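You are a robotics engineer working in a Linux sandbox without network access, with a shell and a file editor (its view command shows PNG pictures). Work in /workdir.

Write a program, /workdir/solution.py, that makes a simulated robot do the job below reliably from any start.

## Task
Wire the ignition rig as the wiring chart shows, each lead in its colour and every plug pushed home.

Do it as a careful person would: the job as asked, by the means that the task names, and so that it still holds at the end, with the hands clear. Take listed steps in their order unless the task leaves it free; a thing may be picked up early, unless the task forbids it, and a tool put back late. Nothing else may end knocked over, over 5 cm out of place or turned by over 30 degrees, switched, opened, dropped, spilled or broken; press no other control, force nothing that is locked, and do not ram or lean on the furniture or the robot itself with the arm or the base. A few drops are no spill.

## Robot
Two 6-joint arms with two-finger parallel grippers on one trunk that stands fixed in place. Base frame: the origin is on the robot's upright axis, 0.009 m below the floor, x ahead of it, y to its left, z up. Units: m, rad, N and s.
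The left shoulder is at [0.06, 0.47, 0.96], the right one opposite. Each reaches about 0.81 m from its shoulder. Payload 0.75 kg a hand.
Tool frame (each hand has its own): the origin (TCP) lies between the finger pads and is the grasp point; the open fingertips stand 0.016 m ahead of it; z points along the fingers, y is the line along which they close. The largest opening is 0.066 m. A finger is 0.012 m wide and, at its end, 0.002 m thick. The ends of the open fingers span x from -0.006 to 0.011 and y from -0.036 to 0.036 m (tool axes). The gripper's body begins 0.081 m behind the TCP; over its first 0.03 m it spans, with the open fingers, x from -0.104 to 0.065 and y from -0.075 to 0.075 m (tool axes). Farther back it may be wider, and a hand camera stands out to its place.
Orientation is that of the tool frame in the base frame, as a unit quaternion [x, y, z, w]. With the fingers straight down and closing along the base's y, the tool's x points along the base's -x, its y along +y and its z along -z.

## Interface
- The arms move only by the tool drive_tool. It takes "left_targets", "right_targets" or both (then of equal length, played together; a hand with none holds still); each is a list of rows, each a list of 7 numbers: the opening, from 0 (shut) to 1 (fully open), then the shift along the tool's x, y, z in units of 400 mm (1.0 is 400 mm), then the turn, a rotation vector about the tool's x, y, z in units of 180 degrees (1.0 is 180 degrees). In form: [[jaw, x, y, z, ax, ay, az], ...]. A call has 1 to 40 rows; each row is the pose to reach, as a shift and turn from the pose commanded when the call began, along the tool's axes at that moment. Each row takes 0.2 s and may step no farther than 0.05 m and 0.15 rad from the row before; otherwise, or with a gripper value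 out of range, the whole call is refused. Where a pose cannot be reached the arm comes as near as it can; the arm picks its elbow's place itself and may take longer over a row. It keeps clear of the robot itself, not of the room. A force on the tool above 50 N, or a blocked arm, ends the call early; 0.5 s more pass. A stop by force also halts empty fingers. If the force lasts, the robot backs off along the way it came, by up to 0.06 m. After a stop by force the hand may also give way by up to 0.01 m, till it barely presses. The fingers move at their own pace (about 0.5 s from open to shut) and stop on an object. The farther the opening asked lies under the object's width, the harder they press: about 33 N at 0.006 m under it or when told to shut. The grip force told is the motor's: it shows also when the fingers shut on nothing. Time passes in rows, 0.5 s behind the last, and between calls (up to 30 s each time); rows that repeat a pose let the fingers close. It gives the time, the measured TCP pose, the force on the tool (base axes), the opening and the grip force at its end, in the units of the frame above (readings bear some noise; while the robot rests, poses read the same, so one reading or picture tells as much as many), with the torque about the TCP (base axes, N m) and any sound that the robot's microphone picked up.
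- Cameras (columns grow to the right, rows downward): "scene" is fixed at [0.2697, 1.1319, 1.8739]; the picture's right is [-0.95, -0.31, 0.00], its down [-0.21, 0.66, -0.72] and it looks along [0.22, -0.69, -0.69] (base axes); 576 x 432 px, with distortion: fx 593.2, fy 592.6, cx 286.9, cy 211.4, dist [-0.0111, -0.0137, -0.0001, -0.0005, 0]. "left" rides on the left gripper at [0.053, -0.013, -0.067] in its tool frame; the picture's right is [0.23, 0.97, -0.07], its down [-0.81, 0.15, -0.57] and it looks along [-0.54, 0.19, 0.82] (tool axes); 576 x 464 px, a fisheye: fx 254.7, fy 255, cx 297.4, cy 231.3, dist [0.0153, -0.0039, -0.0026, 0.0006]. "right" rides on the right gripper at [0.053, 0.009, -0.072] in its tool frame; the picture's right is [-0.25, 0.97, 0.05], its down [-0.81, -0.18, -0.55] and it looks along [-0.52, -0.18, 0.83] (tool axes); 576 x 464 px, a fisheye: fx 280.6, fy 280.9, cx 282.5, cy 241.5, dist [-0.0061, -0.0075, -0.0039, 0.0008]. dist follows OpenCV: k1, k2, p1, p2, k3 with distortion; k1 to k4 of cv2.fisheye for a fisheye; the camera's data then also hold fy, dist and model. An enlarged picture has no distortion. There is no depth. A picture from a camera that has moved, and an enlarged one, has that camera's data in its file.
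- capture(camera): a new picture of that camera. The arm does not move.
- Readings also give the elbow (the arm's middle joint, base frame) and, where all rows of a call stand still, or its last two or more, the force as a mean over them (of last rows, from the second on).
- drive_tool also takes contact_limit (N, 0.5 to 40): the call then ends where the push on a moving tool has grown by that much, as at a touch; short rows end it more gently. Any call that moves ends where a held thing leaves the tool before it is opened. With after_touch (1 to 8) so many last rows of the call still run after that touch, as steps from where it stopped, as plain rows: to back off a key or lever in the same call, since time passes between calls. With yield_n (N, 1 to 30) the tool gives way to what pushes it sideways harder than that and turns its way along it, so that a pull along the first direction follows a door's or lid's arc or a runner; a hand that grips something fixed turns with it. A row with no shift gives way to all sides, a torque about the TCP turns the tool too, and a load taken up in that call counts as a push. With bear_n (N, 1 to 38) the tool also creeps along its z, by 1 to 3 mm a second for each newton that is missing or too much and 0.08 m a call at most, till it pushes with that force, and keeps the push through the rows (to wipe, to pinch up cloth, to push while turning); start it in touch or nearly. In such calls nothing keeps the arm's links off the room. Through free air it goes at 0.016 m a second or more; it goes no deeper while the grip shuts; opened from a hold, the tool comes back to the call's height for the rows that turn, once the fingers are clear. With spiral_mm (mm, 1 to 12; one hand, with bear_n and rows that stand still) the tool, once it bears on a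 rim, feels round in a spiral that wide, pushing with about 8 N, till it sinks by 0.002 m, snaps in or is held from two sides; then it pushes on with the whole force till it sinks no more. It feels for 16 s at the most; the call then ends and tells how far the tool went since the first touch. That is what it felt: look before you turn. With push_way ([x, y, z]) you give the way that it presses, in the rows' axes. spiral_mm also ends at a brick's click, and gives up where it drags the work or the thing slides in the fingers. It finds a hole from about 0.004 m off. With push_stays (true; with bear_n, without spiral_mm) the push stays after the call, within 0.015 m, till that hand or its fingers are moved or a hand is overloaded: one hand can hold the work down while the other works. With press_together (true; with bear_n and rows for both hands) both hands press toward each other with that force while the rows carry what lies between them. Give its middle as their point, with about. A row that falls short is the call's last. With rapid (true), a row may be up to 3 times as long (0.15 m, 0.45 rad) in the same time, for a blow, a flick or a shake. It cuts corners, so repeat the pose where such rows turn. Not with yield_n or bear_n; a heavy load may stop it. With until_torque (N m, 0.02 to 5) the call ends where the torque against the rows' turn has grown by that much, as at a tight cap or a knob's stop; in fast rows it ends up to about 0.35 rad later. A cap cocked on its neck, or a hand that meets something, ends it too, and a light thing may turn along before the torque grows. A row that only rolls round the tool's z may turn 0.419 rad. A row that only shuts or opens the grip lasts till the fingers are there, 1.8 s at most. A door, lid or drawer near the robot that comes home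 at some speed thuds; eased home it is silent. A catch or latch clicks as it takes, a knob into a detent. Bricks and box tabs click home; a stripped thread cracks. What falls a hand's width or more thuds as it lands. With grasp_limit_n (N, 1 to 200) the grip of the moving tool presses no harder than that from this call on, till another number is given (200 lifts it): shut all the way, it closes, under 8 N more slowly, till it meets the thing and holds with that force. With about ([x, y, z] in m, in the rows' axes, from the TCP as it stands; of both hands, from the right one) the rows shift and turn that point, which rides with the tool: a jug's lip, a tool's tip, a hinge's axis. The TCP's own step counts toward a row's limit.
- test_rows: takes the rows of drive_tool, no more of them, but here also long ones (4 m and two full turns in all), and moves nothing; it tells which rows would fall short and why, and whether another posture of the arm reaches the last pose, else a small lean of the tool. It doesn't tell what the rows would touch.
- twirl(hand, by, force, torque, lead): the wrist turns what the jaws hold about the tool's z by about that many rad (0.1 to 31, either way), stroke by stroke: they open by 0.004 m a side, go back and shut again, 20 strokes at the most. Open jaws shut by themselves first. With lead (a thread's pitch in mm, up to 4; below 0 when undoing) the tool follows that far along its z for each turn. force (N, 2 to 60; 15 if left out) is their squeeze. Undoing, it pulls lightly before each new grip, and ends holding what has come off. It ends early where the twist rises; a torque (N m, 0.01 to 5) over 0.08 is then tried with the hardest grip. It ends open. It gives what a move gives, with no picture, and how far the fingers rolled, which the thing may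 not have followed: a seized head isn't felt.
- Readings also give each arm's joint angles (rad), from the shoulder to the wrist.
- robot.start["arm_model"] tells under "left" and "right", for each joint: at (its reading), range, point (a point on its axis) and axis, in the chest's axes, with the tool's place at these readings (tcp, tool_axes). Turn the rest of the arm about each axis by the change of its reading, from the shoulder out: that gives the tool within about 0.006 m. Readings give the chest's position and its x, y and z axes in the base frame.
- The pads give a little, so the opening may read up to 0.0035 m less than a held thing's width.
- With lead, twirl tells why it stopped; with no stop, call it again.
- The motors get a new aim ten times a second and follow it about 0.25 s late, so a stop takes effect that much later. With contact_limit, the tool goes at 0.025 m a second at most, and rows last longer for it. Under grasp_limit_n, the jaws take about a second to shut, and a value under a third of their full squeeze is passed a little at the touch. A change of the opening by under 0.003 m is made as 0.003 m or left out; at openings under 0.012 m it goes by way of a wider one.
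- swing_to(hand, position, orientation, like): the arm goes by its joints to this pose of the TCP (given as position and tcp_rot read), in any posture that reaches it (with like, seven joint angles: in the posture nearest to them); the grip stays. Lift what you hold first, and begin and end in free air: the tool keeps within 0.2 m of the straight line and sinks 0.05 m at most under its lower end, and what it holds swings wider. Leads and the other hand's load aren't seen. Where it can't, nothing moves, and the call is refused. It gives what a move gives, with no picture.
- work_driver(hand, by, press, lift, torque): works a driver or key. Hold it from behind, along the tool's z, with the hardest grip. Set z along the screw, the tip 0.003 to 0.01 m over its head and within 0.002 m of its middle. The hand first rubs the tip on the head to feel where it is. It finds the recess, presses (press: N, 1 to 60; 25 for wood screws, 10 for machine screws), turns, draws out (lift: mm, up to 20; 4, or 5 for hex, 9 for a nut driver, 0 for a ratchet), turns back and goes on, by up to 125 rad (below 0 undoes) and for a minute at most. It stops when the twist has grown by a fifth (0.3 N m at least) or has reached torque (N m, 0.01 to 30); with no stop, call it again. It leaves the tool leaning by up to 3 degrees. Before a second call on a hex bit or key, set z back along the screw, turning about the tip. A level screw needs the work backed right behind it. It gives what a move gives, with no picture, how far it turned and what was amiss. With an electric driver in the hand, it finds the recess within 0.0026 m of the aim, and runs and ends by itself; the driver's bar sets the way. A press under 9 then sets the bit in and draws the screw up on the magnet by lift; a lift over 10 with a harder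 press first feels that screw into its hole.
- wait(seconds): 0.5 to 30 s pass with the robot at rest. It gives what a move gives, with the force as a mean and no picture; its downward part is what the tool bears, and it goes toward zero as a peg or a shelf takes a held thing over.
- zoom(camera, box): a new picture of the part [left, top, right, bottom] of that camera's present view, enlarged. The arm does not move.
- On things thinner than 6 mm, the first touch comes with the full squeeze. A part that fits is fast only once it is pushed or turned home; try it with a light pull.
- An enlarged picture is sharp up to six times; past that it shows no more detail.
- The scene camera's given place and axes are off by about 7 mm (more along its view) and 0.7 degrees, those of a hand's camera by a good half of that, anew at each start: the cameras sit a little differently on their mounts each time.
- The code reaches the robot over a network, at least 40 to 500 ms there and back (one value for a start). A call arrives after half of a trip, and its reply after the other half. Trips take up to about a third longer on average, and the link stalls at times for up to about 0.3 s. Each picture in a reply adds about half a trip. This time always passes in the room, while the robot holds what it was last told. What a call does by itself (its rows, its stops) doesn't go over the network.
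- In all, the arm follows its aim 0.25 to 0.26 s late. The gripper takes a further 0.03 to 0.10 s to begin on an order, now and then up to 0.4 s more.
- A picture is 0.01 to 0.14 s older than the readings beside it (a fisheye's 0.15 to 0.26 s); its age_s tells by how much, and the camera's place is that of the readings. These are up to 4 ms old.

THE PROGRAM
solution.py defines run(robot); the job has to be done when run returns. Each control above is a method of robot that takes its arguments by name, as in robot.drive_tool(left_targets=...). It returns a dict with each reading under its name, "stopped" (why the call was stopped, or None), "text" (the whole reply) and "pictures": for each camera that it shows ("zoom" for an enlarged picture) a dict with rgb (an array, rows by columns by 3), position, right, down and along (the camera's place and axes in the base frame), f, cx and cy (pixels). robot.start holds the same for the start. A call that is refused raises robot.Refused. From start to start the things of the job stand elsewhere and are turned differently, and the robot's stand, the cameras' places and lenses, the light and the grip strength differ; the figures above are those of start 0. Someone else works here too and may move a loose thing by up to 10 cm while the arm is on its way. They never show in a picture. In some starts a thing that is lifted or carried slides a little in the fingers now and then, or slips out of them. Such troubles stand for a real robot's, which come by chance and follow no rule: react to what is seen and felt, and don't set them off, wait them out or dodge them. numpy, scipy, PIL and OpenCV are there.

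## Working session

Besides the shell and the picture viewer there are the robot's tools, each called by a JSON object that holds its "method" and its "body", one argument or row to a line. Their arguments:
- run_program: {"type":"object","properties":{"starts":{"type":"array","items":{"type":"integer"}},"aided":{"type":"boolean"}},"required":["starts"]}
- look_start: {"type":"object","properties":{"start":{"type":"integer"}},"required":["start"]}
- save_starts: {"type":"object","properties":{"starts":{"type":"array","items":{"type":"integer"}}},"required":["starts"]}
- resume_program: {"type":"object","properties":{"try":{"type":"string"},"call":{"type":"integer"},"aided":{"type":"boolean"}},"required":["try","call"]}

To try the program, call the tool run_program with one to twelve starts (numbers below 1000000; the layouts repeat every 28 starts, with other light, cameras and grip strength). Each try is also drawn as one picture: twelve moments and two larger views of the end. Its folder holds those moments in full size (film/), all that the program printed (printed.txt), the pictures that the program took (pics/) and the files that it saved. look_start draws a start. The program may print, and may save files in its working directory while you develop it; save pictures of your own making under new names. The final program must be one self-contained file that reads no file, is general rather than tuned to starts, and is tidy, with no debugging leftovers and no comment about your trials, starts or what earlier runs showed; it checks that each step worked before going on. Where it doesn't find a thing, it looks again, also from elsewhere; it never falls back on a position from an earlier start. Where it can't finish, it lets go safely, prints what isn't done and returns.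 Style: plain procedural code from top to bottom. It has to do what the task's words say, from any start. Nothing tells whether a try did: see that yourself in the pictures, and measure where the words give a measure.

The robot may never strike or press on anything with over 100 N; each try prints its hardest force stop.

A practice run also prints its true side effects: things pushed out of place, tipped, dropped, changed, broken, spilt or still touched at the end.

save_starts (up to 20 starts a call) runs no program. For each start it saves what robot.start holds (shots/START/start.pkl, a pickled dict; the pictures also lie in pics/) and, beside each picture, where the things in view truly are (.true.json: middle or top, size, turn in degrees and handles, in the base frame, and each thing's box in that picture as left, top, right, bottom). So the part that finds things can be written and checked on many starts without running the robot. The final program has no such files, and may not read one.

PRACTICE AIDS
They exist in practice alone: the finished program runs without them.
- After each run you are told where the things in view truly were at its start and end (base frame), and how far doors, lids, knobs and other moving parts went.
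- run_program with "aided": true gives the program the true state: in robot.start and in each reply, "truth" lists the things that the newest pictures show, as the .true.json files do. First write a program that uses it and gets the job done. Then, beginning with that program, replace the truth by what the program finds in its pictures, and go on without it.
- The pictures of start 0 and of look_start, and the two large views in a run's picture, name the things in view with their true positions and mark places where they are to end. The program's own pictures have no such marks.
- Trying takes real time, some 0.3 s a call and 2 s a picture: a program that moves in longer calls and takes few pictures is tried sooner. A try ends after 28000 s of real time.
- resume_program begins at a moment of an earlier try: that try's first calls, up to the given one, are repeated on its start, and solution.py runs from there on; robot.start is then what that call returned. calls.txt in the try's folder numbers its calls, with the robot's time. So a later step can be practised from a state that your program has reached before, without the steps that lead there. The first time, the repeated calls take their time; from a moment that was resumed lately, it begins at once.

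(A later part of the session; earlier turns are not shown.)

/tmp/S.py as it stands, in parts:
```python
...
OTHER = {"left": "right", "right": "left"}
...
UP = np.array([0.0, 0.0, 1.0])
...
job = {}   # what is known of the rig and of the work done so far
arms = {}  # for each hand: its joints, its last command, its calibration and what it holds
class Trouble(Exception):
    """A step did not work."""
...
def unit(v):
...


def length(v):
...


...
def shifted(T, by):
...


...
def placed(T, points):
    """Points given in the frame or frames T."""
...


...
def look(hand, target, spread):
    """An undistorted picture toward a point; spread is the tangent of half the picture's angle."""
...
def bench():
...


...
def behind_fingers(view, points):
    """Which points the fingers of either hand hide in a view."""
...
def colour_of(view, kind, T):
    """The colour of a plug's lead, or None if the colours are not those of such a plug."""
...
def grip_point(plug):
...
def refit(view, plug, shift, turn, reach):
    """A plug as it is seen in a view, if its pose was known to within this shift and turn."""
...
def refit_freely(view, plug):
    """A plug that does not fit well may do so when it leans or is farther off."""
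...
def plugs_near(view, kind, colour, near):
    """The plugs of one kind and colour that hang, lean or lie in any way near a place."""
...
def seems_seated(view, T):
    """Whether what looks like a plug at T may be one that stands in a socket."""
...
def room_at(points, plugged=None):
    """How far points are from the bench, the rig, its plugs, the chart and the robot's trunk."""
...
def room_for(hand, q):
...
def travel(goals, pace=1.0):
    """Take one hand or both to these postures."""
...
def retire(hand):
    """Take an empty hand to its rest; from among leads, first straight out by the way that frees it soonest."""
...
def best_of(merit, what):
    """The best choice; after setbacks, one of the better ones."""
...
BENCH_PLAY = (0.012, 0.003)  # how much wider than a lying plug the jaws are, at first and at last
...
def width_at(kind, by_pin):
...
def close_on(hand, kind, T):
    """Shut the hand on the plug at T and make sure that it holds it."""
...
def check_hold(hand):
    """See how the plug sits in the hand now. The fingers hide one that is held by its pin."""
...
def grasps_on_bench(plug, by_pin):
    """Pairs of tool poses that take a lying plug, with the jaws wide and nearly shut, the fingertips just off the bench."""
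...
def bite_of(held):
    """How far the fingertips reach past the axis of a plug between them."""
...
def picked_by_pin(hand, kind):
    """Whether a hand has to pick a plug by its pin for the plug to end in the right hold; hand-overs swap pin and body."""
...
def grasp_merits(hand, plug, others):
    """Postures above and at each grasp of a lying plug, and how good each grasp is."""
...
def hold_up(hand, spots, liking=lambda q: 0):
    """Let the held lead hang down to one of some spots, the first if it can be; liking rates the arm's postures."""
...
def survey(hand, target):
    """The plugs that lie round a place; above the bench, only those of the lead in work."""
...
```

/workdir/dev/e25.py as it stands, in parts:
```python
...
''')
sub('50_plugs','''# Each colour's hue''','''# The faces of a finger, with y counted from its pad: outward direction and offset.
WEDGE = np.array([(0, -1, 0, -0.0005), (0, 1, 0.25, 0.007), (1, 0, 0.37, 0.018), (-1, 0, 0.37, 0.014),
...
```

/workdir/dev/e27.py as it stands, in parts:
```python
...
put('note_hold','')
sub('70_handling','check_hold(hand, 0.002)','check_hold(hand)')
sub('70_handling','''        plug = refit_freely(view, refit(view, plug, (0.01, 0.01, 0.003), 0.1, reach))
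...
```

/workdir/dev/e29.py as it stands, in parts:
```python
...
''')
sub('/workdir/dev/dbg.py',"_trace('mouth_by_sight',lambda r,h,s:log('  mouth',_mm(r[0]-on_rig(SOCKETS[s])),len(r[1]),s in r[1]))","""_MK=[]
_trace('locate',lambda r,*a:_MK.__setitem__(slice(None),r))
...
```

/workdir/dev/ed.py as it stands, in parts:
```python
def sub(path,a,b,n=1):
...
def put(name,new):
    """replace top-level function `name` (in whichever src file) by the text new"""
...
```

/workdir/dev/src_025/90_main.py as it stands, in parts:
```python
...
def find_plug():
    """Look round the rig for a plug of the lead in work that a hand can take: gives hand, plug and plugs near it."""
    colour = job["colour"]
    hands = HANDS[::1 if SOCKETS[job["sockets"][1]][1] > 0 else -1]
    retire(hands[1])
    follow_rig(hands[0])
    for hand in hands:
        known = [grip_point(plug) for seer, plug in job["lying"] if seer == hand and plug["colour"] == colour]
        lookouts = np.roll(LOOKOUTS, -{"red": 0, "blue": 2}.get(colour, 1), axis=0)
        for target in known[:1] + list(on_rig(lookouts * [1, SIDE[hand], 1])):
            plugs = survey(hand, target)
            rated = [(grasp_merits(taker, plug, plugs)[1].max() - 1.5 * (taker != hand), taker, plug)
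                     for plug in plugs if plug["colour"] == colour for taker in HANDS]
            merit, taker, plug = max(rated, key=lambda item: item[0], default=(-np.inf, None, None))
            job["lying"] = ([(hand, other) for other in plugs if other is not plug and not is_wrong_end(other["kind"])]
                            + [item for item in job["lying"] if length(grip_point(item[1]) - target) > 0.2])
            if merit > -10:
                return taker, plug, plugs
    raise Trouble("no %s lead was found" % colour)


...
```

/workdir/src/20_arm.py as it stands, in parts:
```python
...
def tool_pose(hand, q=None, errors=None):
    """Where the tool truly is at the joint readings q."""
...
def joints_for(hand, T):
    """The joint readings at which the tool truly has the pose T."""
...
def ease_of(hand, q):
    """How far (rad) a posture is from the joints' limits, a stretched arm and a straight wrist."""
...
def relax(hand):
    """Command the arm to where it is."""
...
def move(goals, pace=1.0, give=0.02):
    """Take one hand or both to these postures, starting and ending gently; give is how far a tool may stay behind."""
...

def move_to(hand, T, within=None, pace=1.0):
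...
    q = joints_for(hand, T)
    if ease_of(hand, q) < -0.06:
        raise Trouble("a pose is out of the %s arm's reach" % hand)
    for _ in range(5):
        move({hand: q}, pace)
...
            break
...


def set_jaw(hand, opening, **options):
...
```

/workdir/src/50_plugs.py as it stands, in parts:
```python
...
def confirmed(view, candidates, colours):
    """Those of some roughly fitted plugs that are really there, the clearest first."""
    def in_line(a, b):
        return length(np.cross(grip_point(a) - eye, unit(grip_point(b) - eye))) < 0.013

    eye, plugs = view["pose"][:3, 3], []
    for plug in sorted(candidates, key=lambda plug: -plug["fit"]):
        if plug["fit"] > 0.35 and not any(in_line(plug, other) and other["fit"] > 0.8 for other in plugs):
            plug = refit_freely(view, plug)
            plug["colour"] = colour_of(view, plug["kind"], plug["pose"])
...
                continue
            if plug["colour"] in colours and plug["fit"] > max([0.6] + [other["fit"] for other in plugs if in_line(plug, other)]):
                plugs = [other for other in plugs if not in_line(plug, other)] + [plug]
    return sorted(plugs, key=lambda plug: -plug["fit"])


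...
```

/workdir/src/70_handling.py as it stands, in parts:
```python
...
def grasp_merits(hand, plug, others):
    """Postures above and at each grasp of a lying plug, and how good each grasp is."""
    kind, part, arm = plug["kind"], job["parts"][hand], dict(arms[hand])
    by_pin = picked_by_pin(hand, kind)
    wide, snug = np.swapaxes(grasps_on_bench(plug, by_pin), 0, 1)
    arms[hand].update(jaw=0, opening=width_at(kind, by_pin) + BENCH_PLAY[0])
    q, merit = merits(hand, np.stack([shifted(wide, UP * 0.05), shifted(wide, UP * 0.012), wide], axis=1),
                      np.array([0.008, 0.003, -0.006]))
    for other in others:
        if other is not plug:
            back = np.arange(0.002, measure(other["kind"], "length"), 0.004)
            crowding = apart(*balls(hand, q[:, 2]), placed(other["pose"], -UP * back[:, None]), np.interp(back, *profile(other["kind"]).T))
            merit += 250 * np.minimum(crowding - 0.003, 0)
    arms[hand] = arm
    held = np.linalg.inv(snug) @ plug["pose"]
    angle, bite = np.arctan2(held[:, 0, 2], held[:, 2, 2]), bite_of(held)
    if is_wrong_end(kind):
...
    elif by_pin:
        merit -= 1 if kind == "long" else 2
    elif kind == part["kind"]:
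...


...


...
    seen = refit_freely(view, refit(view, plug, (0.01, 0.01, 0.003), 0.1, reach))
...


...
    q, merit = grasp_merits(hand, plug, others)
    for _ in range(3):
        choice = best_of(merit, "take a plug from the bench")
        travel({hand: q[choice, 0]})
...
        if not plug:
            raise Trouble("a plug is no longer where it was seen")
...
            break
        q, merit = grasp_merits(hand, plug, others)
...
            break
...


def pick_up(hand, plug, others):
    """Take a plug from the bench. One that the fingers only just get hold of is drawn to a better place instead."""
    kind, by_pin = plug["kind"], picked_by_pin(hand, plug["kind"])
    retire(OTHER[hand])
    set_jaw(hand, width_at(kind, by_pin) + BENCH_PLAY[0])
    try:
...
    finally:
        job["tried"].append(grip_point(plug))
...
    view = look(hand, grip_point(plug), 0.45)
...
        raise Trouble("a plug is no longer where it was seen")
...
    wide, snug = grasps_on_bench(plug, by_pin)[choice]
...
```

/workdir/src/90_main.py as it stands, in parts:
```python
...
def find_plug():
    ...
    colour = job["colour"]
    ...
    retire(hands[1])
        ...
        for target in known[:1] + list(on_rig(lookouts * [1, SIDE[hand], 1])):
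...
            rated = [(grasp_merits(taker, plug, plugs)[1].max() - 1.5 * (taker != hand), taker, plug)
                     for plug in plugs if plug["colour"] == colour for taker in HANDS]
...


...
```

View /workdir/v/views.png

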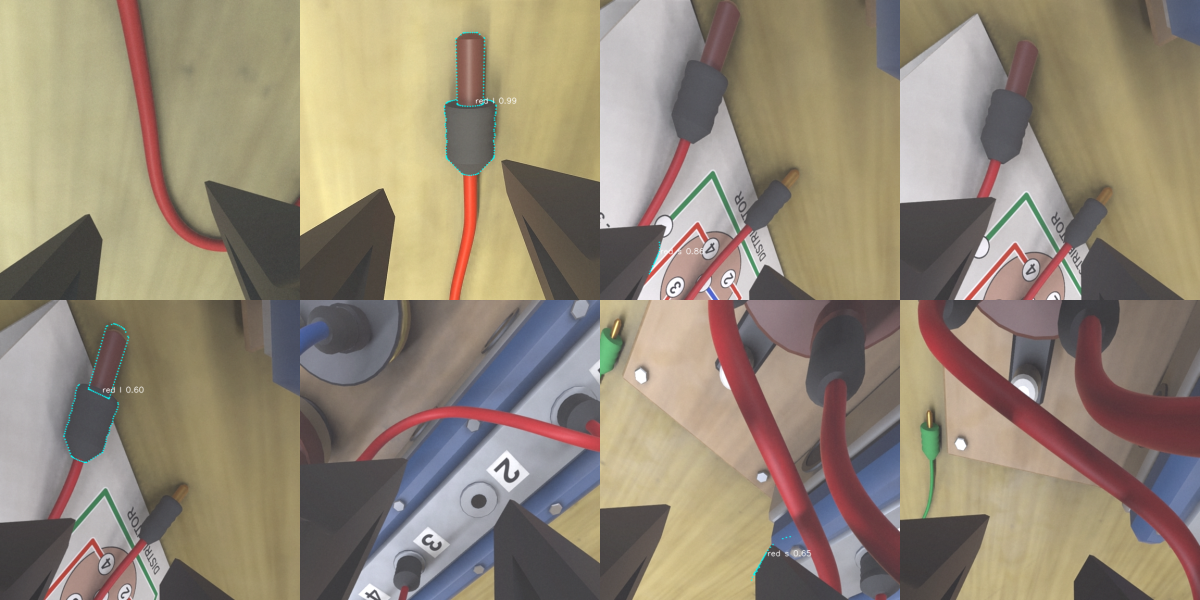

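```bash
cd /workdir/dev; cat ed.py; cat > /tmp/e1.py <<'EOF'
import sys;sys.path.insert(0,'/workdir/dev')
from ed import *
put('pick_up','''def seen_again(view, plug, reach):
    """A lying plug as a view from close by shows it, or None."""
    seen = refit_freely(view, refit(view, plug, (0.01, 0.01, 0.003), 0.1, reach))
    return seen if seen["fit"] > 0.5 and colour_of(view, plug["kind"], seen["pose"]) in (plug["colour"], None) else None


def hover_over(hand, plug, others):
    """Go over a lying plug and choose the grasp by what is seen from there; gives the plug and the choice."""
    q, merit = grasp_merits(hand, plug, others)
    for _ in range(3):
        choice = best_of(merit, "take a plug from the bench")
        travel({hand: q[choice, 0]})
        view, expected = look(hand, grip_point(plug), 0.45), grip_point(plug)
        plug = seen_again(view, plug, 0.008) or next(filter(may_lie, plugs_near(view, plug["kind"], plug["colour"], expected)), None)
        if not plug:
            raise Trouble("a plug is no longer where it was seen")
        if length(grip_point(plug) - expected) < 0.002:
            break
        q, merit = grasp_merits(hand, plug, others)
        merit -= 2 * length(q[:, 0] - arms[hand]["q"])
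        if merit[choice] > merit.max() - 0.5 and length(grip_point(plug) - expected) < 0.01:
            break
    return plug, choice


def pick_up(hand, plug, others):
    """Take a plug from the bench. One that the fingers only just get hold of is drawn to a better place instead."""
    kind, by_pin = plug["kind"], picked_by_pin(hand, plug["kind"])
    retire(OTHER[hand])
    set_jaw(hand, width_at(kind, by_pin) + BENCH_PLAY[0])
    try:
        plug, choice = hover_over(hand, plug, [other for other in others if other is not plug])
    finally:
        job["tried"].append(grip_point(plug))
    move_to(hand, shifted(grasps_on_bench(plug, by_pin)[choice, 0], UP * 0.02), within=0.002, pace=0.4)
    view = look(hand, grip_point(plug), 0.45)
    seen = seen_again(view, plug, 0.003)
    if not seen and not behind_fingers(view, placed(plug["pose"], -UP * [[0], [0.02], [0.04]])).any():
        raise Trouble("a plug is no longer where it was seen")
    plug = seen or plug
    wide, snug = grasps_on_bench(plug, by_pin)[choice]
    if room_for(hand, joints_for(hand, wide)) < -0.009:
        raise Trouble("a plug is not where there is room to take it")
    move_to(hand, wide, within=0.002, pace=0.4)
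    set_jaw(hand, width_at(kind, by_pin) + BENCH_PLAY[1])
    if move_to(hand, snug, within=0.002, pace=0.4) > 0.007:
        relax(hand)
        raise Trouble("something keeps the fingers from a plug")
    close_on(hand, kind, plug["pose"])
    homeward = unit((arms[hand]["shoulder"] - grip_point(plug)) * [1, 1, 0])
    if bite_of(arms[hand]["holds"]["pose"]) < 0.001:
        move_to(hand, shifted(tool_pose(hand), unit(homeward - 0.7 * plug["pose"][:3, 2]) * [0.05, 0.05, 0] + UP * 0.008), pace=0.3)
        arms[hand]["holds"] = None
        raise Trouble("a plug could not be gripped deeply enough")
    move_to(hand, shifted(tool_pose(hand), UP * 0.05 + homeward * 0.005), pace=0.5)
    spot = placed(plug["pose"], -UP * 0.14) * [1, 1, 0] + UP * (bench() + 0.19)
    hold_up(hand, [spot + homeward * by for by in (0, 0.05, -0.05, 0.1, 0.16, 0.22)])
    check_hold(hand)
''')
put('move_to','''def move_to(hand, T, within=None, pace=1.0):
    """Take the tool to a pose and give how far off it stays; with a tolerance, correct that unless something resists."""
    q = joints_for(hand, T)
    if ease_of(hand, q) < -0.06:
        raise Trouble("a pose is out of the %s arm's reach" % hand)
    for _ in range(5):
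        move({hand: q}, pace)
        off = tool_pose(hand)[:3, 3] - T[:3, 3]
        if within is None or length(off) < within or arms[hand]["force"] @ unit(off) > 12:
            break
    return length(off)
''')
sub('70_handling','''        merit -= 7
''','''        merit -= 7 + 4 * np.maximum(1.45 - np.abs(angle), 0)  # held crosswise, the lead keeps off the hand's body
''')
sub('70_handling','''def seen_again(''','''def may_lie(plug):
    """Whether a plug is near enough to something to rest on it."""
    return room_at(placed(plug["pose"], -UP * [[0], [0.04]])).min() < 0.025


def seen_again(''')
sub('90_main','''            plugs = survey(hand, target)
''','''            plugs = list(filter(may_lie, survey(hand, target)))
''')
sub('50_plugs','''            plug["colour"] = colour_of(view, plug["kind"], plug["pose"])
            if plug''','''            plug["colour"] = colour_of(view, plug["kind"], plug["pose"])
            if seems_seated(view, plug["pose"]) or behind_fingers(view, placed(plug["pose"], -UP * [[0.01], [0.03]])).all():
                continue
            if plug''')
EOF
python /tmp/e1.py; grep -n "move_to(" ../src/*.py | cut -c1-140; sed -n '/\[277 /,/\[326 /p' ../runs/025_start166/log.txt | cut -c1-140; python path.py 025_start166 286 322 left
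```

```text
def sub(path,a,b,n=1):
    path='/workdir/src/'+path+'.py' if '/' not in path else path
    s=open(path).read()
    assert a in s,(path,a[:60])
    open(path,'w').write(s.replace(a,b) if n==0 else s.replace(a,b,n))
def put(name,new):
    """replace top-level function `name` (in whichever src file) by the text new"""
    import glob,re
    for p in sorted(glob.glob('/workdir/src/*.py')):
        s=open(p).read();m=re.search(r'^def %s\(.*?(?=^\S|\Z)'%name,s,re.S|re.M)
        if m:
            open(p,'w').write(s[:m.start()]+(new.strip('\n')+'\n\n\n' if new else '')+s[m.end():]);return
    raise KeyError(name)
../src/20_arm.py:205:def move_to(hand, T, within=None, pace=1.0):
../src/60_setup.py:39:        move_to(hand, gaze(hand, np.array(eye), target, [-1, 0, 0]))
../src/60_setup.py:59:            move_to(hand, T)
../src/70_handling.py:182:    move_to(hand, shifted(grasps_on_bench(plug, by_pin)[choice, 0], UP * 0.02), within=0.002, pace=0.4)
../src/70_handling.py:191:    move_to(hand, wide, within=0.002, pace=0.4)
../src/70_handling.py:193:    if move_to(hand, snug, within=0.002, pace=0.4) > 0.007:
../src/70_handling.py:199:        move_to(hand, shifted(tool_pose(hand), unit(homeward - 0.7 * plug["pose"][:3, 2]) * [0.05, 0.05, 0] + UP *
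../src/70_handling.py:202:    move_to(hand, shifted(tool_pose(hand), UP * 0.05 + homeward * 0.005), pace=0.5)
../src/70_handling.py:282:            move_to(hand, backed(grasp, 0.035), pace=0.4)
../src/70_handling.py:283:        move_to(hand, grasp, within=0.0015, pace=0.4)
../src/80_plugging.py:96:    move_to(hand, shifted(over_socket(hand, socket, turn, height), mouth - on_rig(SOCKETS[socket])), pace=pace)
[277 602s r832]   seen [('red', 'short', 0.98), ('red', 'long', 0.94)]
[277 602s r832] MARK pick_up left
[287 620s r846]  hold left 0.78 -16.8 0.2 33.9 phi -41.8 short open 13.7 bite 8.8 proud/shallow 21.4 5.5
[288 623s r850] MARK hold_up left
[290 629s r863]  hold left 0.83 -16.7 -0.1 34.0 phi -41.4 short open 13.7 bite 8.8 proud/shallow 21.5 5.5
[290 629s r863] MARK lay_down left
[290 629s r863] MARK hold_up left
[291 629s r866] TROUBLE there is no room to hold a lead up ['next_step', 'lay_down', 'hold_up', 'travel_to_best', 'best_of']
[291 629s r866] MARK recover 
[296 637s r876]  hold left 0.82 -16.7 -0.0 34.1 phi -41.4 short open 13.7 bite 8.8 proud/shallow 21.5 5.5
[296 637s r876] MARK lay_down left
[296 637s r876] MARK hold_up left
[297 637s r877] TROUBLE there is no room to hold a lead up ['next_step', 'lay_down', 'hold_up', 'travel_to_best', 'best_of']
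[297 637s r877] MARK recover 
[302 646s r887]  hold left 0.85 -16.7 0.1 34.1 phi -41.4 short open 13.7 bite 8.8 proud/shallow 21.5 5.5
[302 646s r887] MARK lay_down left
[302 646s r887] MARK hold_up left
[303 646s r889] TROUBLE there is no room to hold a lead up ['next_step', 'lay_down', 'hold_up', 'travel_to_best', 'best_of']
[303 646s r889] MARK recover 
[308 654s r897]  hold left 0.86 -16.7 0.0 34.1 phi -41.4 short open 13.7 bite 8.8 proud/shallow 21.5 5.5
[308 654s r897] MARK lay_down left
[308 654s r897] MARK hold_up left
[309 654s r899] TROUBLE there is no room to hold a lead up ['next_step', 'lay_down', 'hold_up', 'travel_to_best', 'best_of']
[309 654s r899] MARK recover 
[314 663s r908]  hold left 0.84 -16.7 0.1 34.1 phi -41.4 short open 13.7 bite 8.8 proud/shallow 21.5 5.5
[314 663s r908] MARK lay_down left
[314 663s r908] MARK hold_up left
[315 663s r909] TROUBLE there is no room to hold a lead up ['lay_down', 'hold_up', 'travel_to_best', 'best_of']
[315 663s r909] MARK lay_down left
[315 663s r909] MARK hold_up left
[316 663s r911] TROUBLE there is no room to hold a lead up ['lay_down', 'hold_up', 'travel_to_best', 'best_of']
[316 663s r911] MARK lay_down left
[316 663s r911] MARK hold_up left
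[317 663s r912] TROUBLE there is no room to hold a lead up ['lay_down', 'hold_up', 'travel_to_best', 'best_of']
[318 666s r914] TEXT ['heard: thud, thud']
[320 676s r920] MARK wire red
[320 676s r920] MARK find_plug 
[322 681s r925]   rig [ 0.6236 -0.1582  0.7466 -0.1182  0.9637]
[325 687s r933]   seen [('red', 'long', 0.99), ('red', 'short', 0.92), ('red', 'short', 0.73)]
[325 687s r934] MARK pick_up left
[335 702s r947]  hold left 0.75 -23.3 -0.5 22.1 phi -66.0 short open 13.9 bite 8.3 proud/shallow 17.2 6.1
[336 705s r951] MARK hold_up left
[338 711s r965]  hold left 0.65 -23.4 -0.4 22.2 phi -66.1 short open 13.8 bite 8.3 proud/shallow 17.3 6.1
[338 711s r965] MARK lay_down left
[338 711s r965] MARK hold_up left
[344 736s r1008] MARK find_plug 
[346 742s r1013]   rig [ 0.6236 -0.1582  0.7466 -0.1182  0.9637]
[349 749s r1020]   seen [('red', 'long', 0.98), ('red', 'short', 0.87)]
[349 749s r1020] MARK pick_up left
[360 764s r1032]  hold left  -6.2 0.0 7.1 phi -90.0 long open 9.2 bite 8.9 proud/shallow -18.0 3.1
[361 766s r1035] MARK hold_up left
[362 773s r1048]  hold left  -6.2 0.0 7.1 phi -90.0 long open 9.1 bite 8.9 proud/shallow -18.0 3.1
[362 773s r1048] MARK take_hanging right
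[363 775s r1050] MARK hold_up left
[366 786s r1065]  hold left  -6.2 0.0 7.1 phi -90.0 long open 9.1 bite 8.9 proud/shallow -18.0 3.1
[371 802s r1097]   rest [0.3533 0.1285 1.0502] [-0.02  0.85 -0.53]
[371 802s r1097]   hangs off red -10.2 59.7 116.6 tail (array([0.3821, 0.0483, 1.1913]), array([-0.3371, -0.3822, -0.8604]))
[377 815s r1113]   rest [0.3519 0.1263 1.0498] [-0.04  0.85 -0.52]
[381 819s r1118]   rest [0.3515 0.1262 1.0501] [-0.03  0.85 -0.52]
[384 822s r1122]  hold right 0.98 28.6 -0.3 17.0 phi 64.4 short open 14.3 bite 14.0 proud/shallow 15.5 0.5
[384 822s r1122] MARK bring_both right near left tower
[385 830s r1140]   twist -33
[385 830s r1140] MARK plug_in right near left tower
[386 833s r1145]   steer 9.0 -> -1.6 0.9 8.5 F -5.9 -5.1 3.1
[387 833s r1146]  hold right 0.93 28.7 -0.2 16.9 phi 64.4 short open 15.2 bite 14.2 proud/shallow 15.4 0.3
[388 833s r1147]   mouth -0.6 -0.2 -0.4 8 True
[389 834s r1149]   steer 6.0 -> 0.1 0.5 7.0 F 0.3 1.4 3.1
[390 836s r1151]   steer 3.5 -> 0.0 0.5 3.8 F 1.3 0.6 2.8
[391 837s r1154]   steer -3.0 -> 0.1 0.6 -2.2 F -0.6 0.1 5.0
[391 837s r1154] MARK push_home right near left tower
[392 838s r1156]   bear 7 -> -0.5 -0.7 -6.5 F 3.4 2.0 5.5 tilt 0.0 -0.3
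[393 838s r1158]  hold right 0.97 28.5 -0.2 17.2 phi 64.0 short open 15.4 bite 14.1 proud/shallow 15.4 0.4
[394 844s r1167] TEXT ['heard: snap']
[394 844s r1167]   bear 9 -> -0.2 -0.5 -13.2 F 7.1 2.7 4.8 tilt -0.7 -0.1
[396 845s r1171]   bear 0 -> 0.0 0.3 -0.0 F 3.6 1.1 -0.2 tilt -0.4 0.0
[400 856s r1181] MARK hand_over right
[402 865s r1201]  hold left  -6.2 0.0 7.1 phi -90.0 long open 9.1 bite 8.9 proud/shallow -18.0 3.1
[406 881s r1218]   other ['0.90'] -1.2 -0.7 0.3 -18.6 -8.9 1.1
[412 888s r1227]   other ['0.80'] -1.0 -0.6 0.2 -22.8 -4.8 1.1
[414 890s r1232]  hold right 0.59 35.2 -0.4 34.1 phi 48.3 long open 19.4 bite 13.9 proud/shallow 17.8 0.7
[418 900s r1244]  hold right 0.85 34.8 -0.5 34.4 phi 47.5 long open 19.4 bite 14.0 proud/shallow 17.7 0.6
[420 910s r1270]   twist -68
[420 910s r1270] MARK plug_in right cylinder 2
[421 913s r1277]   steer 8.0 -> 2.1 -4.7 11.9 F -16.2 -7.8 1.9
[422 913s r1280]  hold right 0.58 34.9 -0.7 34.3 phi 47.3 long open 20.6 bite 14.2 proud/shallow 17.7 0.3
[423 913s r1287]   mouth -0.5 -0.8 -0.3 4 True
[424 917s r1291]   steer 6.0 -> 2.9 -0.7 7.9 F -17.5 -6.9 2.5
[425 918s r1295]   steer 3.5 -> 1.3 -0.7 6.1 F 9.0 1.7 1.7
[426 919s r1298]   steer 3.0 -> 0.5 -0.7 5.4 F 1.2 -1.1 0.2
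[427 920s r1302]   steer 2.5 -> 0.1 -1.1 0.7 F 15.2 4.9 0.6
[428 921s r1305]   steer 2.0 -> 0.3 0.2 1.6 F -3.8 -2.8 2.2
[429 922s r1309]   steer -3.0 -> -0.4 -0.3 -1.3 F -0.5 -1.2 5.1
[430 924s r1313]   bear 1.5 -> -0.2 -0.3 -3.0 F -13.6 -5.0 5.2 tilt 0.0 0.2
[430 924s r1313] MARK push_home right cylinder 2
[431 925s r1317]   bear 7 -> -0.1 0.1 -12.2 F 10.4 4.3 7.9 tilt -0.1 0.1
[432 925s r1321]  hold right 0.29 34.9 -0.7 34.3 phi 47.3 long open 20.9 bite 14.2 proud/shallow 17.7 0.3
[433 932s r1342]   bear 9 -> 0.1 -0.4 -21.2 F 9.9 3.6 10.8 tilt -0.1 0.1
[434 932s r1345]  hold right 0.30 34.9 -0.7 34.3 phi 47.3 long open 20.9 bite 14.2 proud/shallow 17.7 0.3
[435 938s r1365] TEXT ['heard: snap']
[435 938s r1365]   bear 11 -> -0.0 0.1 -27.1 F 7.7 3.4 15.2 tilt -0.0 0.0
[437 940s r1371]   bear 0 -> 0.1 0.2 0.0 F 5.8 1.7 1.6 tilt -0.1 0.2
[441 947s r1388] RELAX right -14.6 2.3 0.7
[448 955s r1406] RELAX right 17.0 11.3 0.4
[460 975s r1431] MARK wire red
[460 975s r1431] MARK find_plug 
[462 979s r1435]   rig [ 0.6236 -0.1582  0.7466 -0.1182  0.9637]
[465 986s r1441]   seen [('red', 'long', 0.99), ('red', 'short', 0.97), ('red', 'short', 0.97), ('red', 'long', 0.93)]
[465 986s r1443] MARK pick_up right
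[475 1002s r1456]  hold right 0.90 34.0 -0.3 35.6 phi 47.8 long open 18.2 bite 12.4 proud/shallow 17.9 2.2
[476 1004s r1460] MARK hold_up right
[478 1011s r1473]  hold right 0.98 33.9 -0.4 35.7 phi 47.5 long open 18.2 bite 12.4 proud/shallow 17.9 2.2
[478 1011s r1473] MARK hand_over left
[482 1024s r1498]  hold right 0.93 33.7 -0.6 36.0 phi 47.2 long open 18.2 bite 12.3 proud/shallow 17.9 2.3
[487 1042s r1520]   other ['0.82'] 1.1 1.5 1.5 1.9 0.7 -0.8
[490 1046s r1525]   other ['0.78'] 1.0 1.1 1.3 0.1 3.8 -0.8
[491 1047s r1527]  hold left  11.9 0.0 6.3 phi 103.3 long open 8.8 bite 9.2 proud/shallow -18.0 4.5
[496 1065s r1547]  hold left  11.9 0.0 6.3 phi 103.3 long open 9.0 bite 9.2 proud/shallow -18.0 4.5
[496 1065s r1547] MARK take_hanging right
[497 1067s r1548] MARK hold_up left
[501 1084s r1574]  hold left  11.9 0.0 6.3 phi 103.3 long open 9.0 bite 9.2 proud/shallow -18.0 4.5
[505 1090s r1586]   rest [0.3184 0.0469 0.9114] [-0.56  0.18 -0.81]
[505 1090s r1586]   hangs off red -19.8 8.8 -11.8 tail (array([0.336 , 0.0421, 1.1928]), array([ 0.5465, -0.2363, -0.8034]))
[510 1097s r1596]   rest [0.3175 0.0457 0.9115] [-0.56  0.17 -0.81]
[514 1101s r1602]   rest [0.3174 0.0452 0.9116] [-0.56  0.18 -0.81]
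[517 1104s r1606]  hold right 0.99 30.5 -0.5 16.1 phi 65.0 short open 13.7 bite 15.4 proud/shallow 16.7 -0.9
[517 1104s r1606] MARK bring_both right far right tower
[519 1114s r1625]   twist -129
[519 1114s r1625] MARK plug_in right far right tower
[520 1116s r1629]   steer 8.3 -> 0.4 0.5 7.9 F -5.8 -2.1 2.8
[521 1116s r1630]  hold right 0.98 30.5 -0.4 16.0 phi 65.1 short open 14.6 bite 15.4 proud/shallow 16.7 -0.9
[522 1116s r1631]   mouth -0.2 -0.7 0.1 5 True
[523 1118s r1633]   steer 6.0 -> -0.1 -0.2 5.4 F 0.7 2.2 0.9
[524 1119s r1635]   steer 3.5 -> -0.1 -1.5 4.3 F -0.7 -0.7 3.4
[525 1120s r1637]   steer 3.0 -> -0.5 -0.7 3.0 F -5.5 -2.1 3.0
[526 1121s r1638]   steer 2.5 -> -0.4 0.6 2.8 F -6.1 -3.0 3.4
[527 1122s r1639]   steer 2.0 -> -1.1 1.0 1.2 F -5.8 -1.8 3.4
[528 1123s r1641]   steer 1.7 -> 0.6 -0.4 1.6 F 0.2 1.2 -5.8
[529 1124s r1642]   steer 1.4 -> -0.9 0.1 1.3 F 1.0 0.4 -4.2
[530 1125s r1644]   steer 1.2 -> -0.3 0.6 0.3 F 0.3 0.7 3.7
[531 1126s r1646]   steer -3.0 -> 0.7 0.1 -2.9 F -1.2 -0.4 3.5
[531 1126s r1646] MARK push_home right far right tower
[532 1127s r1648]   bear 7 -> -0.0 0.0 -3.3 F -5.6 -3.2 11.5 tilt 0.5 0.1
[533 1127s r1649]  hold right 1.00 30.3 -0.5 16.4 phi 64.5 short open 14.6 bite 15.3 proud/shallow 16.7 -0.8
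[534 1129s r1652]   bear 9 -> -0.5 -0.0 -9.2 F 4.2 2.0 5.4 tilt 0.1 -0.2
[535 1129s r1654]  hold right 0.99 30.2 -0.5 16.5 phi 64.4 short open 14.6 bite 15.2 proud/shallow 16.7 -0.7
[536 1134s r1664] TEXT ['heard: snap']
[536 1134s r1664]   bear 11 -> -0.2 0.1 -14.4 F 4.7 0.8 9.3 tilt 0.1 -0.3
[538 1136s r1667]   bear 0 -> 0.2 0.0 -0.1 F -0.4 -2.1 -0.9 tilt 0.1 -0.3
[543 1149s r1682] MARK hand_over right
[545 1161s r1701]  hold left  11.9 0.0 6.3 phi 103.3 long open 9.1 bite 9.2 proud/shallow -18.0 4.5
[551 1189s r1733]   other ['0.86'] -0.8 0.7 -1.5 4.3 8.5 -0.1
[553 1191s r1737]   other ['0.96'] -1.0 0.9 -1.6 0.4 -5.0 -0.1
[555 1194s r1742]  hold right 0.78 36.4 -0.0 32.4 phi 50.7 long open 18.5 bite 14.2 proud/shallow 17.5 0.5
[559 1206s r1757]  hold right 0.92 35.1 -0.2 33.7 phi 48.2 long open 18.5 bite 14.2 proud/shallow 17.4 0.4
[563 1235s r1814]   twist -26
[563 1235s r1814] MARK plug_in right cylinder 3
[564 1237s r1820]   steer 8.0 -> -0.2 0.6 8.4 F -12.2 -2.6 1.0
[565 1237s r1821]  hold right 0.84 35.4 -0.8 33.2 phi 48.7 long open 19.6 bite 14.4 proud/shallow 17.4 0.3
[566 1237s r1823]   mouth -0.5 -0.5 -0.3 6 True
[567 1239s r1825]   steer 6.0 -> -0.5 1.1 6.4 F 0.7 1.2 2.6
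[568 1240s r1828]   steer 3.5 -> -0.1 0.8 4.2 F -7.8 -0.8 2.6
[569 1241s r1829]   steer 3.0 -> -1.0 0.5 2.9 F -13.5 -1.7 0.7
[570 1242s r1831]   steer 2.5 -> -0.8 0.2 1.9 F -12.2 -2.6 0.6
[571 1243s r1833]   steer 2.0 -> 0.8 -1.2 1.7 F -0.3 0.6 -0.6
[572 1244s r1834]   steer 1.7 -> 0.4 -0.6 1.2 F 13.8 1.8 -3.8
[573 1245s r1836]   steer 1.4 -> -0.3 1.0 1.1 F 12.9 2.4 -3.7
[574 1246s r1838]   steer 1.2 -> -0.4 0.8 1.6 F 7.1 2.8 -3.1
[575 1247s r1839]   steer 1.0 -> -0.5 0.5 1.5 F 13.0 2.9 -4.4
[576 1248s r1841]   steer -3.0 -> 0.8 -0.5 -2.3 F 1.8 0.3 3.1
[576 1248s r1841] MARK push_home right cylinder 3
[577 1249s r1844]   bear 7 -> -1.0 0.0 -7.4 F 1.3 2.4 6.1 tilt -0.3 -0.0
[578 1249s r1845]  hold right 0.86 35.7 -0.7 33.0 phi 49.3 long open 19.7 bite 14.3 proud/shallow 17.4 0.3
[579 1254s r1856]   bear 9 -> -0.2 0.2 -18.1 F 8.5 2.3 6.7 tilt -0.2 -0.4
[580 1254s r1857]  hold right 0.82 35.5 -0.7 33.2 phi 49.0 long open 19.8 bite 14.3 proud/shallow 17.4 0.3
[581 1260s r1869] TEXT ['heard: snap']
[581 1260s r1869]   bear 11 -> 0.2 -0.0 -26.6 F 8.2 1.7 10.7 tilt 0.1 -0.1
[583 1261s r1874]   bear 0 -> 0.0 0.0 -0.1 F 6.5 0.1 -0.3 tilt 0.1 -0.1
[587 1272s r1886] MARK wire red
[587 1272s r1886] MARK find_plug 
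[589 1276s r1890]   rig [ 0.6236 -0.1582  0.7466 -0.1182  0.9637]
[592 1283s r1897]   seen [('red', 'long', 1.0), ('red', 'short', 0.97)]
[592 1283s r1897] MARK pick_up right
[603 1298s r1910]  hold right 0.93 43.0 -0.2 7.6 phi 89.8 long open 18.2 bite 8.5 proud/shallow 13.9 3.5
[604 1300s r1913] MARK hold_up right
[606 1307s r1927]  hold right 0.96 43.1 -0.5 7.9 phi 89.4 long open 18.2 bite 8.6 proud/shallow 14.0 3.5
[606 1307s r1927] MARK hand_over left
[610 1322s r1957]  hold right 0.90 43.0 -0.8 7.9 phi 89.5 long open 18.2 bite 8.5 proud/shallow 13.9 3.5
[614 1338s r1978]   other ['0.87'] 1.7 1.8 0.8 -2.6 1.2 -0.2
[616 1341s r1982]   other ['0.78'] 1.4 1.6 0.7 -3.1 4.5 -0.2
[617 1343s r1983]  hold left  10.5 0.0 6.6 phi 103.0 long open 8.9 bite 9.3 proud/shallow -19.4 4.3
[622 1360s r2002]  hold left  10.5 0.0 6.6 phi 103.0 long open 9.0 bite 9.3 proud/shallow -19.4 4.3
[622 1360s r2002] MARK take_hanging right
[623 1361s r2004] MARK hold_up left
[627 1378s r2030]  hold left  10.5 0.0 6.6 phi 103.0 long open 9.0 bite 9.3 proud/shallow -19.4 4.3
[631 1385s r2044]   rest [0.2893 0.0376 0.9035] [-0.6   0.12 -0.79]
[631 1385s r2044]   hangs off red -45.8 4.1 -20.8 tail (array([0.3345, 0.0406, 1.1928]), array([ 0.5522, -0.24  , -0.7984]))
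[636 1392s r2054]   rest [0.2891 0.0363 0.9035] [-0.6   0.11 -0.79]
[640 1396s r2061]   rest [0.2889 0.0358 0.9038] [-0.6   0.12 -0.79]
[643 1399s r2065]  hold right 0.88 31.3 -0.6 16.5 phi 65.0 short open 13.6 bite 15.3 proud/shallow 17.6 -0.8
[643 1399s r2065] MARK bring_both right near right tower
[644 1406s r2081]   twist -144
[644 1406s r2081] MARK plug_in right near right tower
[645 1409s r2086]   steer 8.0 -> 0.0 -0.9 7.5 F -6.6 -3.8 2.5
[646 1409s r2087]  hold right 0.79 31.3 -0.5 16.4 phi 65.1 short open 14.6 bite 15.3 proud/shallow 17.6 -0.9
[647 1409s r2089]   mouth 0.2 -0.9 0.0 5 True
[648 1410s r2090]   steer 6.0 -> -1.0 0.6 6.3 F -5.3 -0.4 3.1
[649 1412s r2092]   steer 3.5 -> 0.5 -0.6 4.2 F -2.9 0.1 4.6
[650 1412s r2094]   steer 3.0 -> 0.8 -0.3 3.5 F -1.5 1.0 3.0
[651 1414s r2095]   steer 2.5 -> 0.4 -0.3 2.8 F -0.2 1.1 3.2
[652 1415s r2097]   steer -3.0 -> 0.2 -0.3 -2.4 F 2.2 1.5 4.5
[652 1415s r2097] MARK push_home right near right tower
[653 1416s r2100]   bear 7 -> -0.5 0.2 -5.2 F 0.1 0.8 8.7 tilt 0.1 0.1
[654 1416s r2101]  hold right 0.85 31.1 -0.6 16.7 phi 64.6 short open 14.6 bite 15.3 proud/shallow 17.6 -0.8
[655 1418s r2105]   bear 9 -> -0.6 0.5 -9.1 F 5.2 4.3 6.0 tilt 0.2 -0.2
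[656 1418s r2106]  hold right 0.94 31.0 -0.6 16.9 phi 64.4 short open 14.6 bite 15.2 proud/shallow 17.6 -0.7
[657 1423s r2116] TEXT ['heard: snap']
[657 1423s r2116]   bear 11 -> 0.1 0.0 -14.3 F 5.5 1.8 10.6 tilt -0.0 -0.2
[659 1425s r2119]   bear 0 -> -0.0 0.1 0.0 F 1.3 1.6 0.4 tilt 0.1 -0.1
[664 1438s r2135] MARK hand_over right
[666 1450s r2156]  hold left  10.5 0.0 6.6 phi 103.0 long open 8.9 bite 9.3 proud/shallow -19.4 4.3
[672 1478s r2189]   other ['0.91'] -0.8 0.8 -1.5 2.7 11.3 -1.4
[674 1481s r2192]   other ['0.92'] -0.8 1.1 -1.4 2.4 9.4 -1.4
[676 1482s r2196]  hold right 0.85 34.6 0.0 33.7 phi 48.2 long open 19.0 bite 13.8 proud/shallow 17.0 0.8
[680 1493s r2208]  hold right 0.92 34.4 0.0 33.8 phi 47.8 long open 19.0 bite 13.9 proud/shallow 17.0 0.7
[684 1523s r2270]   twist -47
[684 1523s r2270] MARK plug_in right cylinder 4
[685 1526s r2274]   steer 8.0 -> -1.5 0.9 7.1 F -9.2 -1.7 1.3
[686 1526s r2275]  hold right 0.83 34.8 -0.5 33.4 phi 48.7 long open 20.3 bite 13.9 proud/shallow 17.0 0.7
[687 1526s r2276]   mouth -0.4 -0.5 -0.2 6 True
[688 1528s r2278]   steer 6.0 -> -0.3 0.4 5.1 F 0.2 1.0 2.7
[689 1529s r2280]   steer 3.5 -> -1.0 0.9 2.4 F 1.9 0.6 3.3
[690 1530s r2281]   steer 3.0 -> -0.2 0.2 2.7 F -8.4 -0.6 0.9
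[691 1531s r2282]   steer -3.0 -> -0.5 -0.3 -2.7 F 1.4 1.1 2.7
[691 1531s r2282] MARK push_home right cylinder 4
[692 1532s r2284]   bear 7 -> 0.5 0.2 -7.9 F 0.7 2.1 6.6 tilt 0.0 0.0
[693 1532s r2285]  hold right 0.84 35.0 -0.5 33.1 phi 49.0 long open 20.5 bite 14.0 proud/shallow 17.0 0.7
[694 1537s r2296]   bear 9 -> -0.1 -0.3 -21.6 F 14.1 2.9 3.8 tilt -0.3 -0.4
[695 1537s r2297]  hold right 0.76 34.7 -0.6 33.5 phi 48.4 long open 20.5 bite 14.0 proud/shallow 17.0 0.6
[696 1543s r2307] TEXT ['heard: snap']
[696 1543s r2307]   bear 11 -> -0.1 -0.0 -27.1 F 7.6 0.5 12.2 tilt 0.1 -0.1
[698 1545s r2310]   bear 0 -> 0.0 0.2 0.1 F -2.7 1.2 -3.0 tilt 0.0 0.0
[702 1555s r2317] MARK wire green
[702 1555s r2317] MARK find_plug 
[704 1559s r2321]   rig [ 0.6236 -0.1582  0.7466 -0.1182  0.9637]
[707 1566s r2327]   seen [('green', 'bullet', 0.95), ('green', 'bullet', 0.94)]
[707 1566s r2329] MARK pick_up right
[717 1583s r2343]  hold right 1.00 26.4 -0.2 21.3 phi 66.0 bullet open 13.4 bite 8.4 proud/shallow 17.1 6.0
[718 1585s r2346] MARK hold_up right
[720 1593s r2361]  hold right 0.98 26.3 -0.3 21.5 phi 65.6 bullet open 13.4 bite 8.4 proud/shallow 17.2 6.1
[720 1593s r2361] MARK take_hanging left
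[721 1596s r2365] MARK hold_up right
[727 1620s r2409]  hold right 0.99 26.3 0.1 21.4 phi 65.6 bullet open 13.4 bite 8.4 proud/shallow 17.1 6.0
[731 1625s r2420]   rest [ 0.3576 -0.0763  0.8509] [-0.03 -0.05 -1.  ]
[731 1625s r2420]   hangs off green 0.9 -42.8 -30.9 tail (array([ 0.3243, -0.0958,  1.1565]), array([0.3536, 0.6788, 0.6436]))
[737 1640s r2437]   rest [ 0.3559 -0.0753  0.8512] [-0.04 -0.05 -1.  ]
[742 1646s r2445]   rest [ 0.3562 -0.0754  0.8513] [-0.03 -0.06 -1.  ]
[745 1648s r2449]  hold left 0.91 29.6 0.5 12.9 phi 70.9 bullet open 13.4 bite 14.6 proud/shallow 16.8 -0.5
[745 1648s r2449] MARK bring_both left coil minus
[747 1657s r2467]   twist 57
[747 1657s r2467] MARK plug_in left coil minus
[748 1659s r2475]   steer 18.0 -> 1.0 0.8 19.6 F -6.5 12.1 2.6
[749 1659s r2476]  hold left 0.94 29.6 0.5 12.8 phi 71.0 bullet open 13.4 bite 14.6 proud/shallow 16.8 -0.5
[750 1659s r2478]   mouth -1.1 1.0 -0.3 7 True
[751 1661s r2483]   steer 6.0 -> 0.9 1.0 5.6 F 1.0 -1.2 3.6
[752 1662s r2487]   steer 3.5 -> 0.3 0.2 4.5 F -2.1 4.2 2.3
[753 1664s r2491]   steer -3.0 -> 0.3 0.1 -1.9 F -3.8 8.7 3.9
[753 1664s r2491] MARK push_home left coil minus
[754 1665s r2496]   bear 7 -> -0.2 -0.1 -4.5 F 3.5 -4.6 7.6 tilt 0.2 -0.1
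[755 1665s r2497]  hold left 0.97 29.6 0.5 13.0 phi 70.8 bullet open 13.4 bite 14.6 proud/shallow 16.8 -0.5
[756 1667s r2502]   bear 9 -> 0.1 -0.3 -7.7 F -2.4 5.0 12.5 tilt 0.3 0.1
[757 1667s r2504]  hold left 0.96 29.5 0.5 13.0 phi 70.6 bullet open 13.4 bite 14.6 proud/shallow 16.8 -0.5
[758 1672s r2521] TEXT ['heard: snap']
[758 1672s r2521]   bear 11 -> 0.1 -0.1 -13.0 F 2.9 -6.8 11.5 tilt -0.1 0.3
[760 1674s r2526]   bear 0 -> -0.0 -0.0 0.1 F 4.4 -10.0 -2.8 tilt 0.2 0.1
[765 1690s r2569]   twist 29
[765 1690s r2569] MARK plug_in right points
[766 1692s r2575]   steer 11.1 -> -0.6 0.3 9.8 F -3.6 -1.4 2.9
[767 1692s r2576]  hold right 0.97 26.5 -0.0 21.2 phi 65.9 bullet open 13.3 bite 8.5 proud/shallow 17.1 5.9
[768 1692s r2578]   mouth -0.2 0.1 -0.2 1 True
[769 1694s r2580]   steer 6.0 -> 0.1 -0.0 5.6 F -1.2 0.7 2.7
[770 1695s r2583]   steer 3.5 -> 0.5 -0.2 4.2 F -1.2 0.0 4.2
[771 1696s r2586]   steer -3.0 -> 1.2 0.2 -0.9 F -3.1 -0.4 6.4
[772 1698s r2588]   bear 1.5 -> 0.9 0.0 -1.5 F -3.1 -2.2 5.9 tilt 0.4 0.3
[773 1699s r2591]   steer 11.1 -> -0.4 -0.2 10.9 F 4.1 0.3 -5.1
[774 1699s r2592]  hold right 0.96 26.5 -0.0 21.2 phi 66.0 bullet open 13.3 bite 8.5 proud/shallow 17.1 5.9
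[775 1699s r2593]   mouth 0.1 -0.3 -0.1 1 True
[776 1701s r2595]   steer 6.0 -> -0.7 0.6 4.8 F -6.4 0.5 3.6
[777 1702s r2597]   steer 3.5 -> -0.4 0.2 3.4 F -8.0 -0.1 3.1
[778 1703s r2599]   steer -3.0 -> 0.2 -0.3 -2.9 F -4.2 -3.3 5.5
[778 1703s r2599] MARK push_home right points
[779 1705s r2601]   bear 7 -> -0.3 -0.4 -8.2 F -1.4 0.3 7.5 tilt 0.0 -0.3
[780 1705s r2602]  hold right 1.00 26.1 -0.1 21.7 phi 65.1 bullet open 13.3 bite 8.3 proud/shallow 17.2 6.2
[781 1710s r2613] TEXT ['heard: snap']
[781 1710s r2613]   bear 9 -> 0.1 0.3 -12.3 F 2.7 -0.4 10.3 tilt -0.0 0.2
[783 1712s r2616]   bear 0 -> -0.0 0.0 0.1 F 2.0 -1.3 0.4 tilt -0.1 0.2
[787 1723s r2625] MARK wire yellow
[787 1723s r2625] MARK find_plug 
[789 1729s r2629]   rig [ 0.6236 -0.1582  0.7466 -0.1182  0.9637]
[792 1734s r2635]   seen [('yellow', 'bullet', 0.89), ('yellow', 'bullet', 0.86)]
[792 1734s r2636] MARK pick_up left
[803 1751s r2651]  hold left 1.00 27.5 0.2 22.1 phi 66.1 bullet open 13.4 bite 8.0 proud/shallow 18.5 6.4
[804 1753s r2655] MARK hold_up left
[806 1760s r2671]  hold left 0.99 27.6 0.2 22.2 phi 65.9 bullet open 13.4 bite 8.0 proud/shallow 18.5 6.4
[806 1760s r2671] MARK take_hanging right
[807 1762s r2675] MARK hold_up left
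[814 1792s r2734]  hold left 0.97 27.5 -0.0 22.1 phi 66.1 bullet open 13.4 bite 8.1 proud/shallow 18.5 6.3
[818 1797s r2745]   rest [0.3976 0.0547 0.8504] [-0.06  0.06 -1.  ]
[818 1797s r2745]   hangs off yellow 35.0 24.3 -29.8 tail (array([0.4003, 0.0891, 1.1166]), array([-0.4192, -0.7201,  0.5529]))
[823 1806s r2758]   rest [0.3964 0.0535 0.8509] [-0.07  0.06 -1.  ]
[830 1813s r2770]   rest [0.396  0.0532 0.851 ] [-0.06  0.06 -1.  ]
[833 1816s r2775]  hold right 0.97 28.5 -0.4 15.7 phi 64.8 bullet open 13.8 bite 14.9 proud/shallow 16.8 -0.5
[833 1816s r2775] MARK bring_both right coil plus
[834 1820s r2784]   twist 6
[834 1820s r2784] MARK plug_in right coil plus
[835 1822s r2790]   steer 10.1 -> -0.2 0.4 9.8 F -5.0 -6.8 2.5
[836 1822s r2792]  hold right 0.92 28.6 -0.3 15.6 phi 65.1 bullet open 13.8 bite 14.9 proud/shallow 16.8 -0.5
[837 1822s r2793]   mouth -0.9 -0.5 -0.3 4 True
[838 1824s r2796]   steer 6.0 -> 0.4 -0.5 5.3 F 0.1 0.7 2.6
[839 1825s r2798]   steer 3.5 -> -0.2 -0.5 3.6 F 0.6 0.3 3.7
[840 1826s r2800]   steer -3.0 -> -0.1 0.5 -2.2 F 0.2 0.6 3.8
[840 1826s r2800] MARK push_home right coil plus
[841 1828s r2804]   bear 7 -> 0.1 -0.7 -7.0 F 1.5 1.6 7.9 tilt -0.1 -0.2
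[842 1828s r2805]  hold right 0.92 28.5 -0.2 15.9 phi 64.6 bullet open 13.8 bite 14.9 proud/shallow 16.8 -0.4
[843 1833s r2819] TEXT ['heard: snap']
[843 1833s r2819]   bear 9 -> 0.1 -0.4 -12.3 F 5.2 3.4 6.2 tilt -0.2 -0.3
[845 1835s r2823]   bear 0 -> -0.1 0.2 0.0 F 3.8 2.3 -2.4 tilt -0.3 0.2
[850 1853s r2853]   twist 20
[850 1853s r2853] MARK plug_in left feed
[851 1855s r2857]   steer 10.0 -> 1.5 1.5 9.0 F -8.6 6.8 2.5
[852 1855s r2859]  hold left 0.98 27.6 0.2 22.0 phi 66.1 bullet open 13.3 bite 8.1 proud/shallow 18.5 6.3
[853 1855s r2860]   mouth -0.1 1.4 -0.6 2 True
[854 1857s r2863]   steer 6.0 -> 0.8 0.5 4.6 F -9.3 5.3 3.1
[855 1858s r2865]   steer 3.5 -> 1.4 0.4 3.5 F -6.0 4.9 3.7
[856 1859s r2866]   steer 3.0 -> 1.2 0.7 2.9 F -4.8 3.8 2.7
[857 1860s r2869]   steer 2.5 -> -0.6 -0.4 2.4 F -5.6 3.9 2.3
[858 1861s r2871]   steer -3.0 -> -1.2 -0.5 -1.6 F -7.8 4.3 4.2
[859 1862s r2873]   bear 1.5 -> 0.3 -0.8 -2.7 F 0.6 2.0 4.7 tilt 0.4 -0.2
[859 1862s r2873] MARK push_home left feed
[860 1864s r2876]   bear 7 -> -0.3 0.6 -8.3 F -2.2 0.0 8.2 tilt 0.3 0.0
[861 1864s r2877]  hold left 0.98 27.5 0.3 22.2 phi 66.0 bullet open 13.3 bite 7.9 proud/shallow 18.5 6.5
[862 1869s r2889] TEXT ['heard: snap']
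[862 1869s r2890]   bear 9 -> -0.1 -0.1 -12.2 F -4.9 2.0 10.5 tilt 0.3 -0.2
[864 1871s r2893]   bear 0 -> -0.1 0.1 0.1 F 3.6 -3.2 -2.6 tilt 0.0 -0.2
[869 1885s r2904] MARK inspect 
[873 1891s r2912]   stands left far left tower home ['0.89']
[874 1891s r2914]   stands left cylinder 1 home ['0.95']
[875 1891s r2915]   stands left centre tower None ['0.42']
[876 1891s r2917]   stands left coil tower likely ['0.71']
[877 1891s r2918]   stands left near left tower likely ['0.56']
[878 1891s r2920]   stands left cylinder 2 home ['0.83']
[879 1891s r2922]   stands left far right tower None ['0.38']
[880 1891s r2923]   stands left cylinder 3 home ['0.97']
[881 1891s r2925]   stands left near right tower None ['0.47']
[882 1891s r2926]   stands left cylinder 4 home ['0.95']
[883 1891s r2928]   stands left coil minus home ['0.97']
[884 1891s r2929]   stands left points None ['0.07']
[885 1891s r2931]   stands left coil plus home ['0.95']
[886 1891s r2932]   stands left feed home ['0.77']
[891 1907s r2944]   stands right centre tower likely ['0.69']
[892 1907s r2946]   stands right coil tower None ['0.44']
[893 1907s r2947]   stands right near left tower likely ['0.57']
[894 1907s r2949]   stands right far right tower home ['0.76']
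[895 1907s r2950]   stands right near right tower home ['0.85']
[896 1907s r2952]   stands right points home ['0.92']
[901 1921s r2963]   stands left centre tower likely ['0.66']
[902 1921s r2965]   stands left coil tower home ['0.92']
[903 1928s r2970] INSPECTED 14 set()
[903 1928s r2970] END real 2970 cpu 178
286 [-25 300  19] z [ 0.28 -0.7  -0.66] x [-0.25  0.61 -0.75] [-15   5   5] 14
288 [-31 304  67] z [ 0.28 -0.69 -0.66] x [-0.26  0.61 -0.75] [13 -5 -6] 14
289 [-49 330 464] z [ 0.57 -0.74 -0.35] x [ 0.22  0.55 -0.81] [13 -4  4] 14
319 [-89 382 485] z [ 0.56 -0.75 -0.36] x [ 0.22  0.55 -0.81] [13 -2  6] 34
320 [-360  539  353] z [-0.  0. -1.] x [-0.99 -0.12  0.  ] [5 0 4] 34
321 [-304   69  342] z [ 0.59 -0.22 -0.78] x [-0.71 -0.6  -0.37] [-4 13 -5] 34
```

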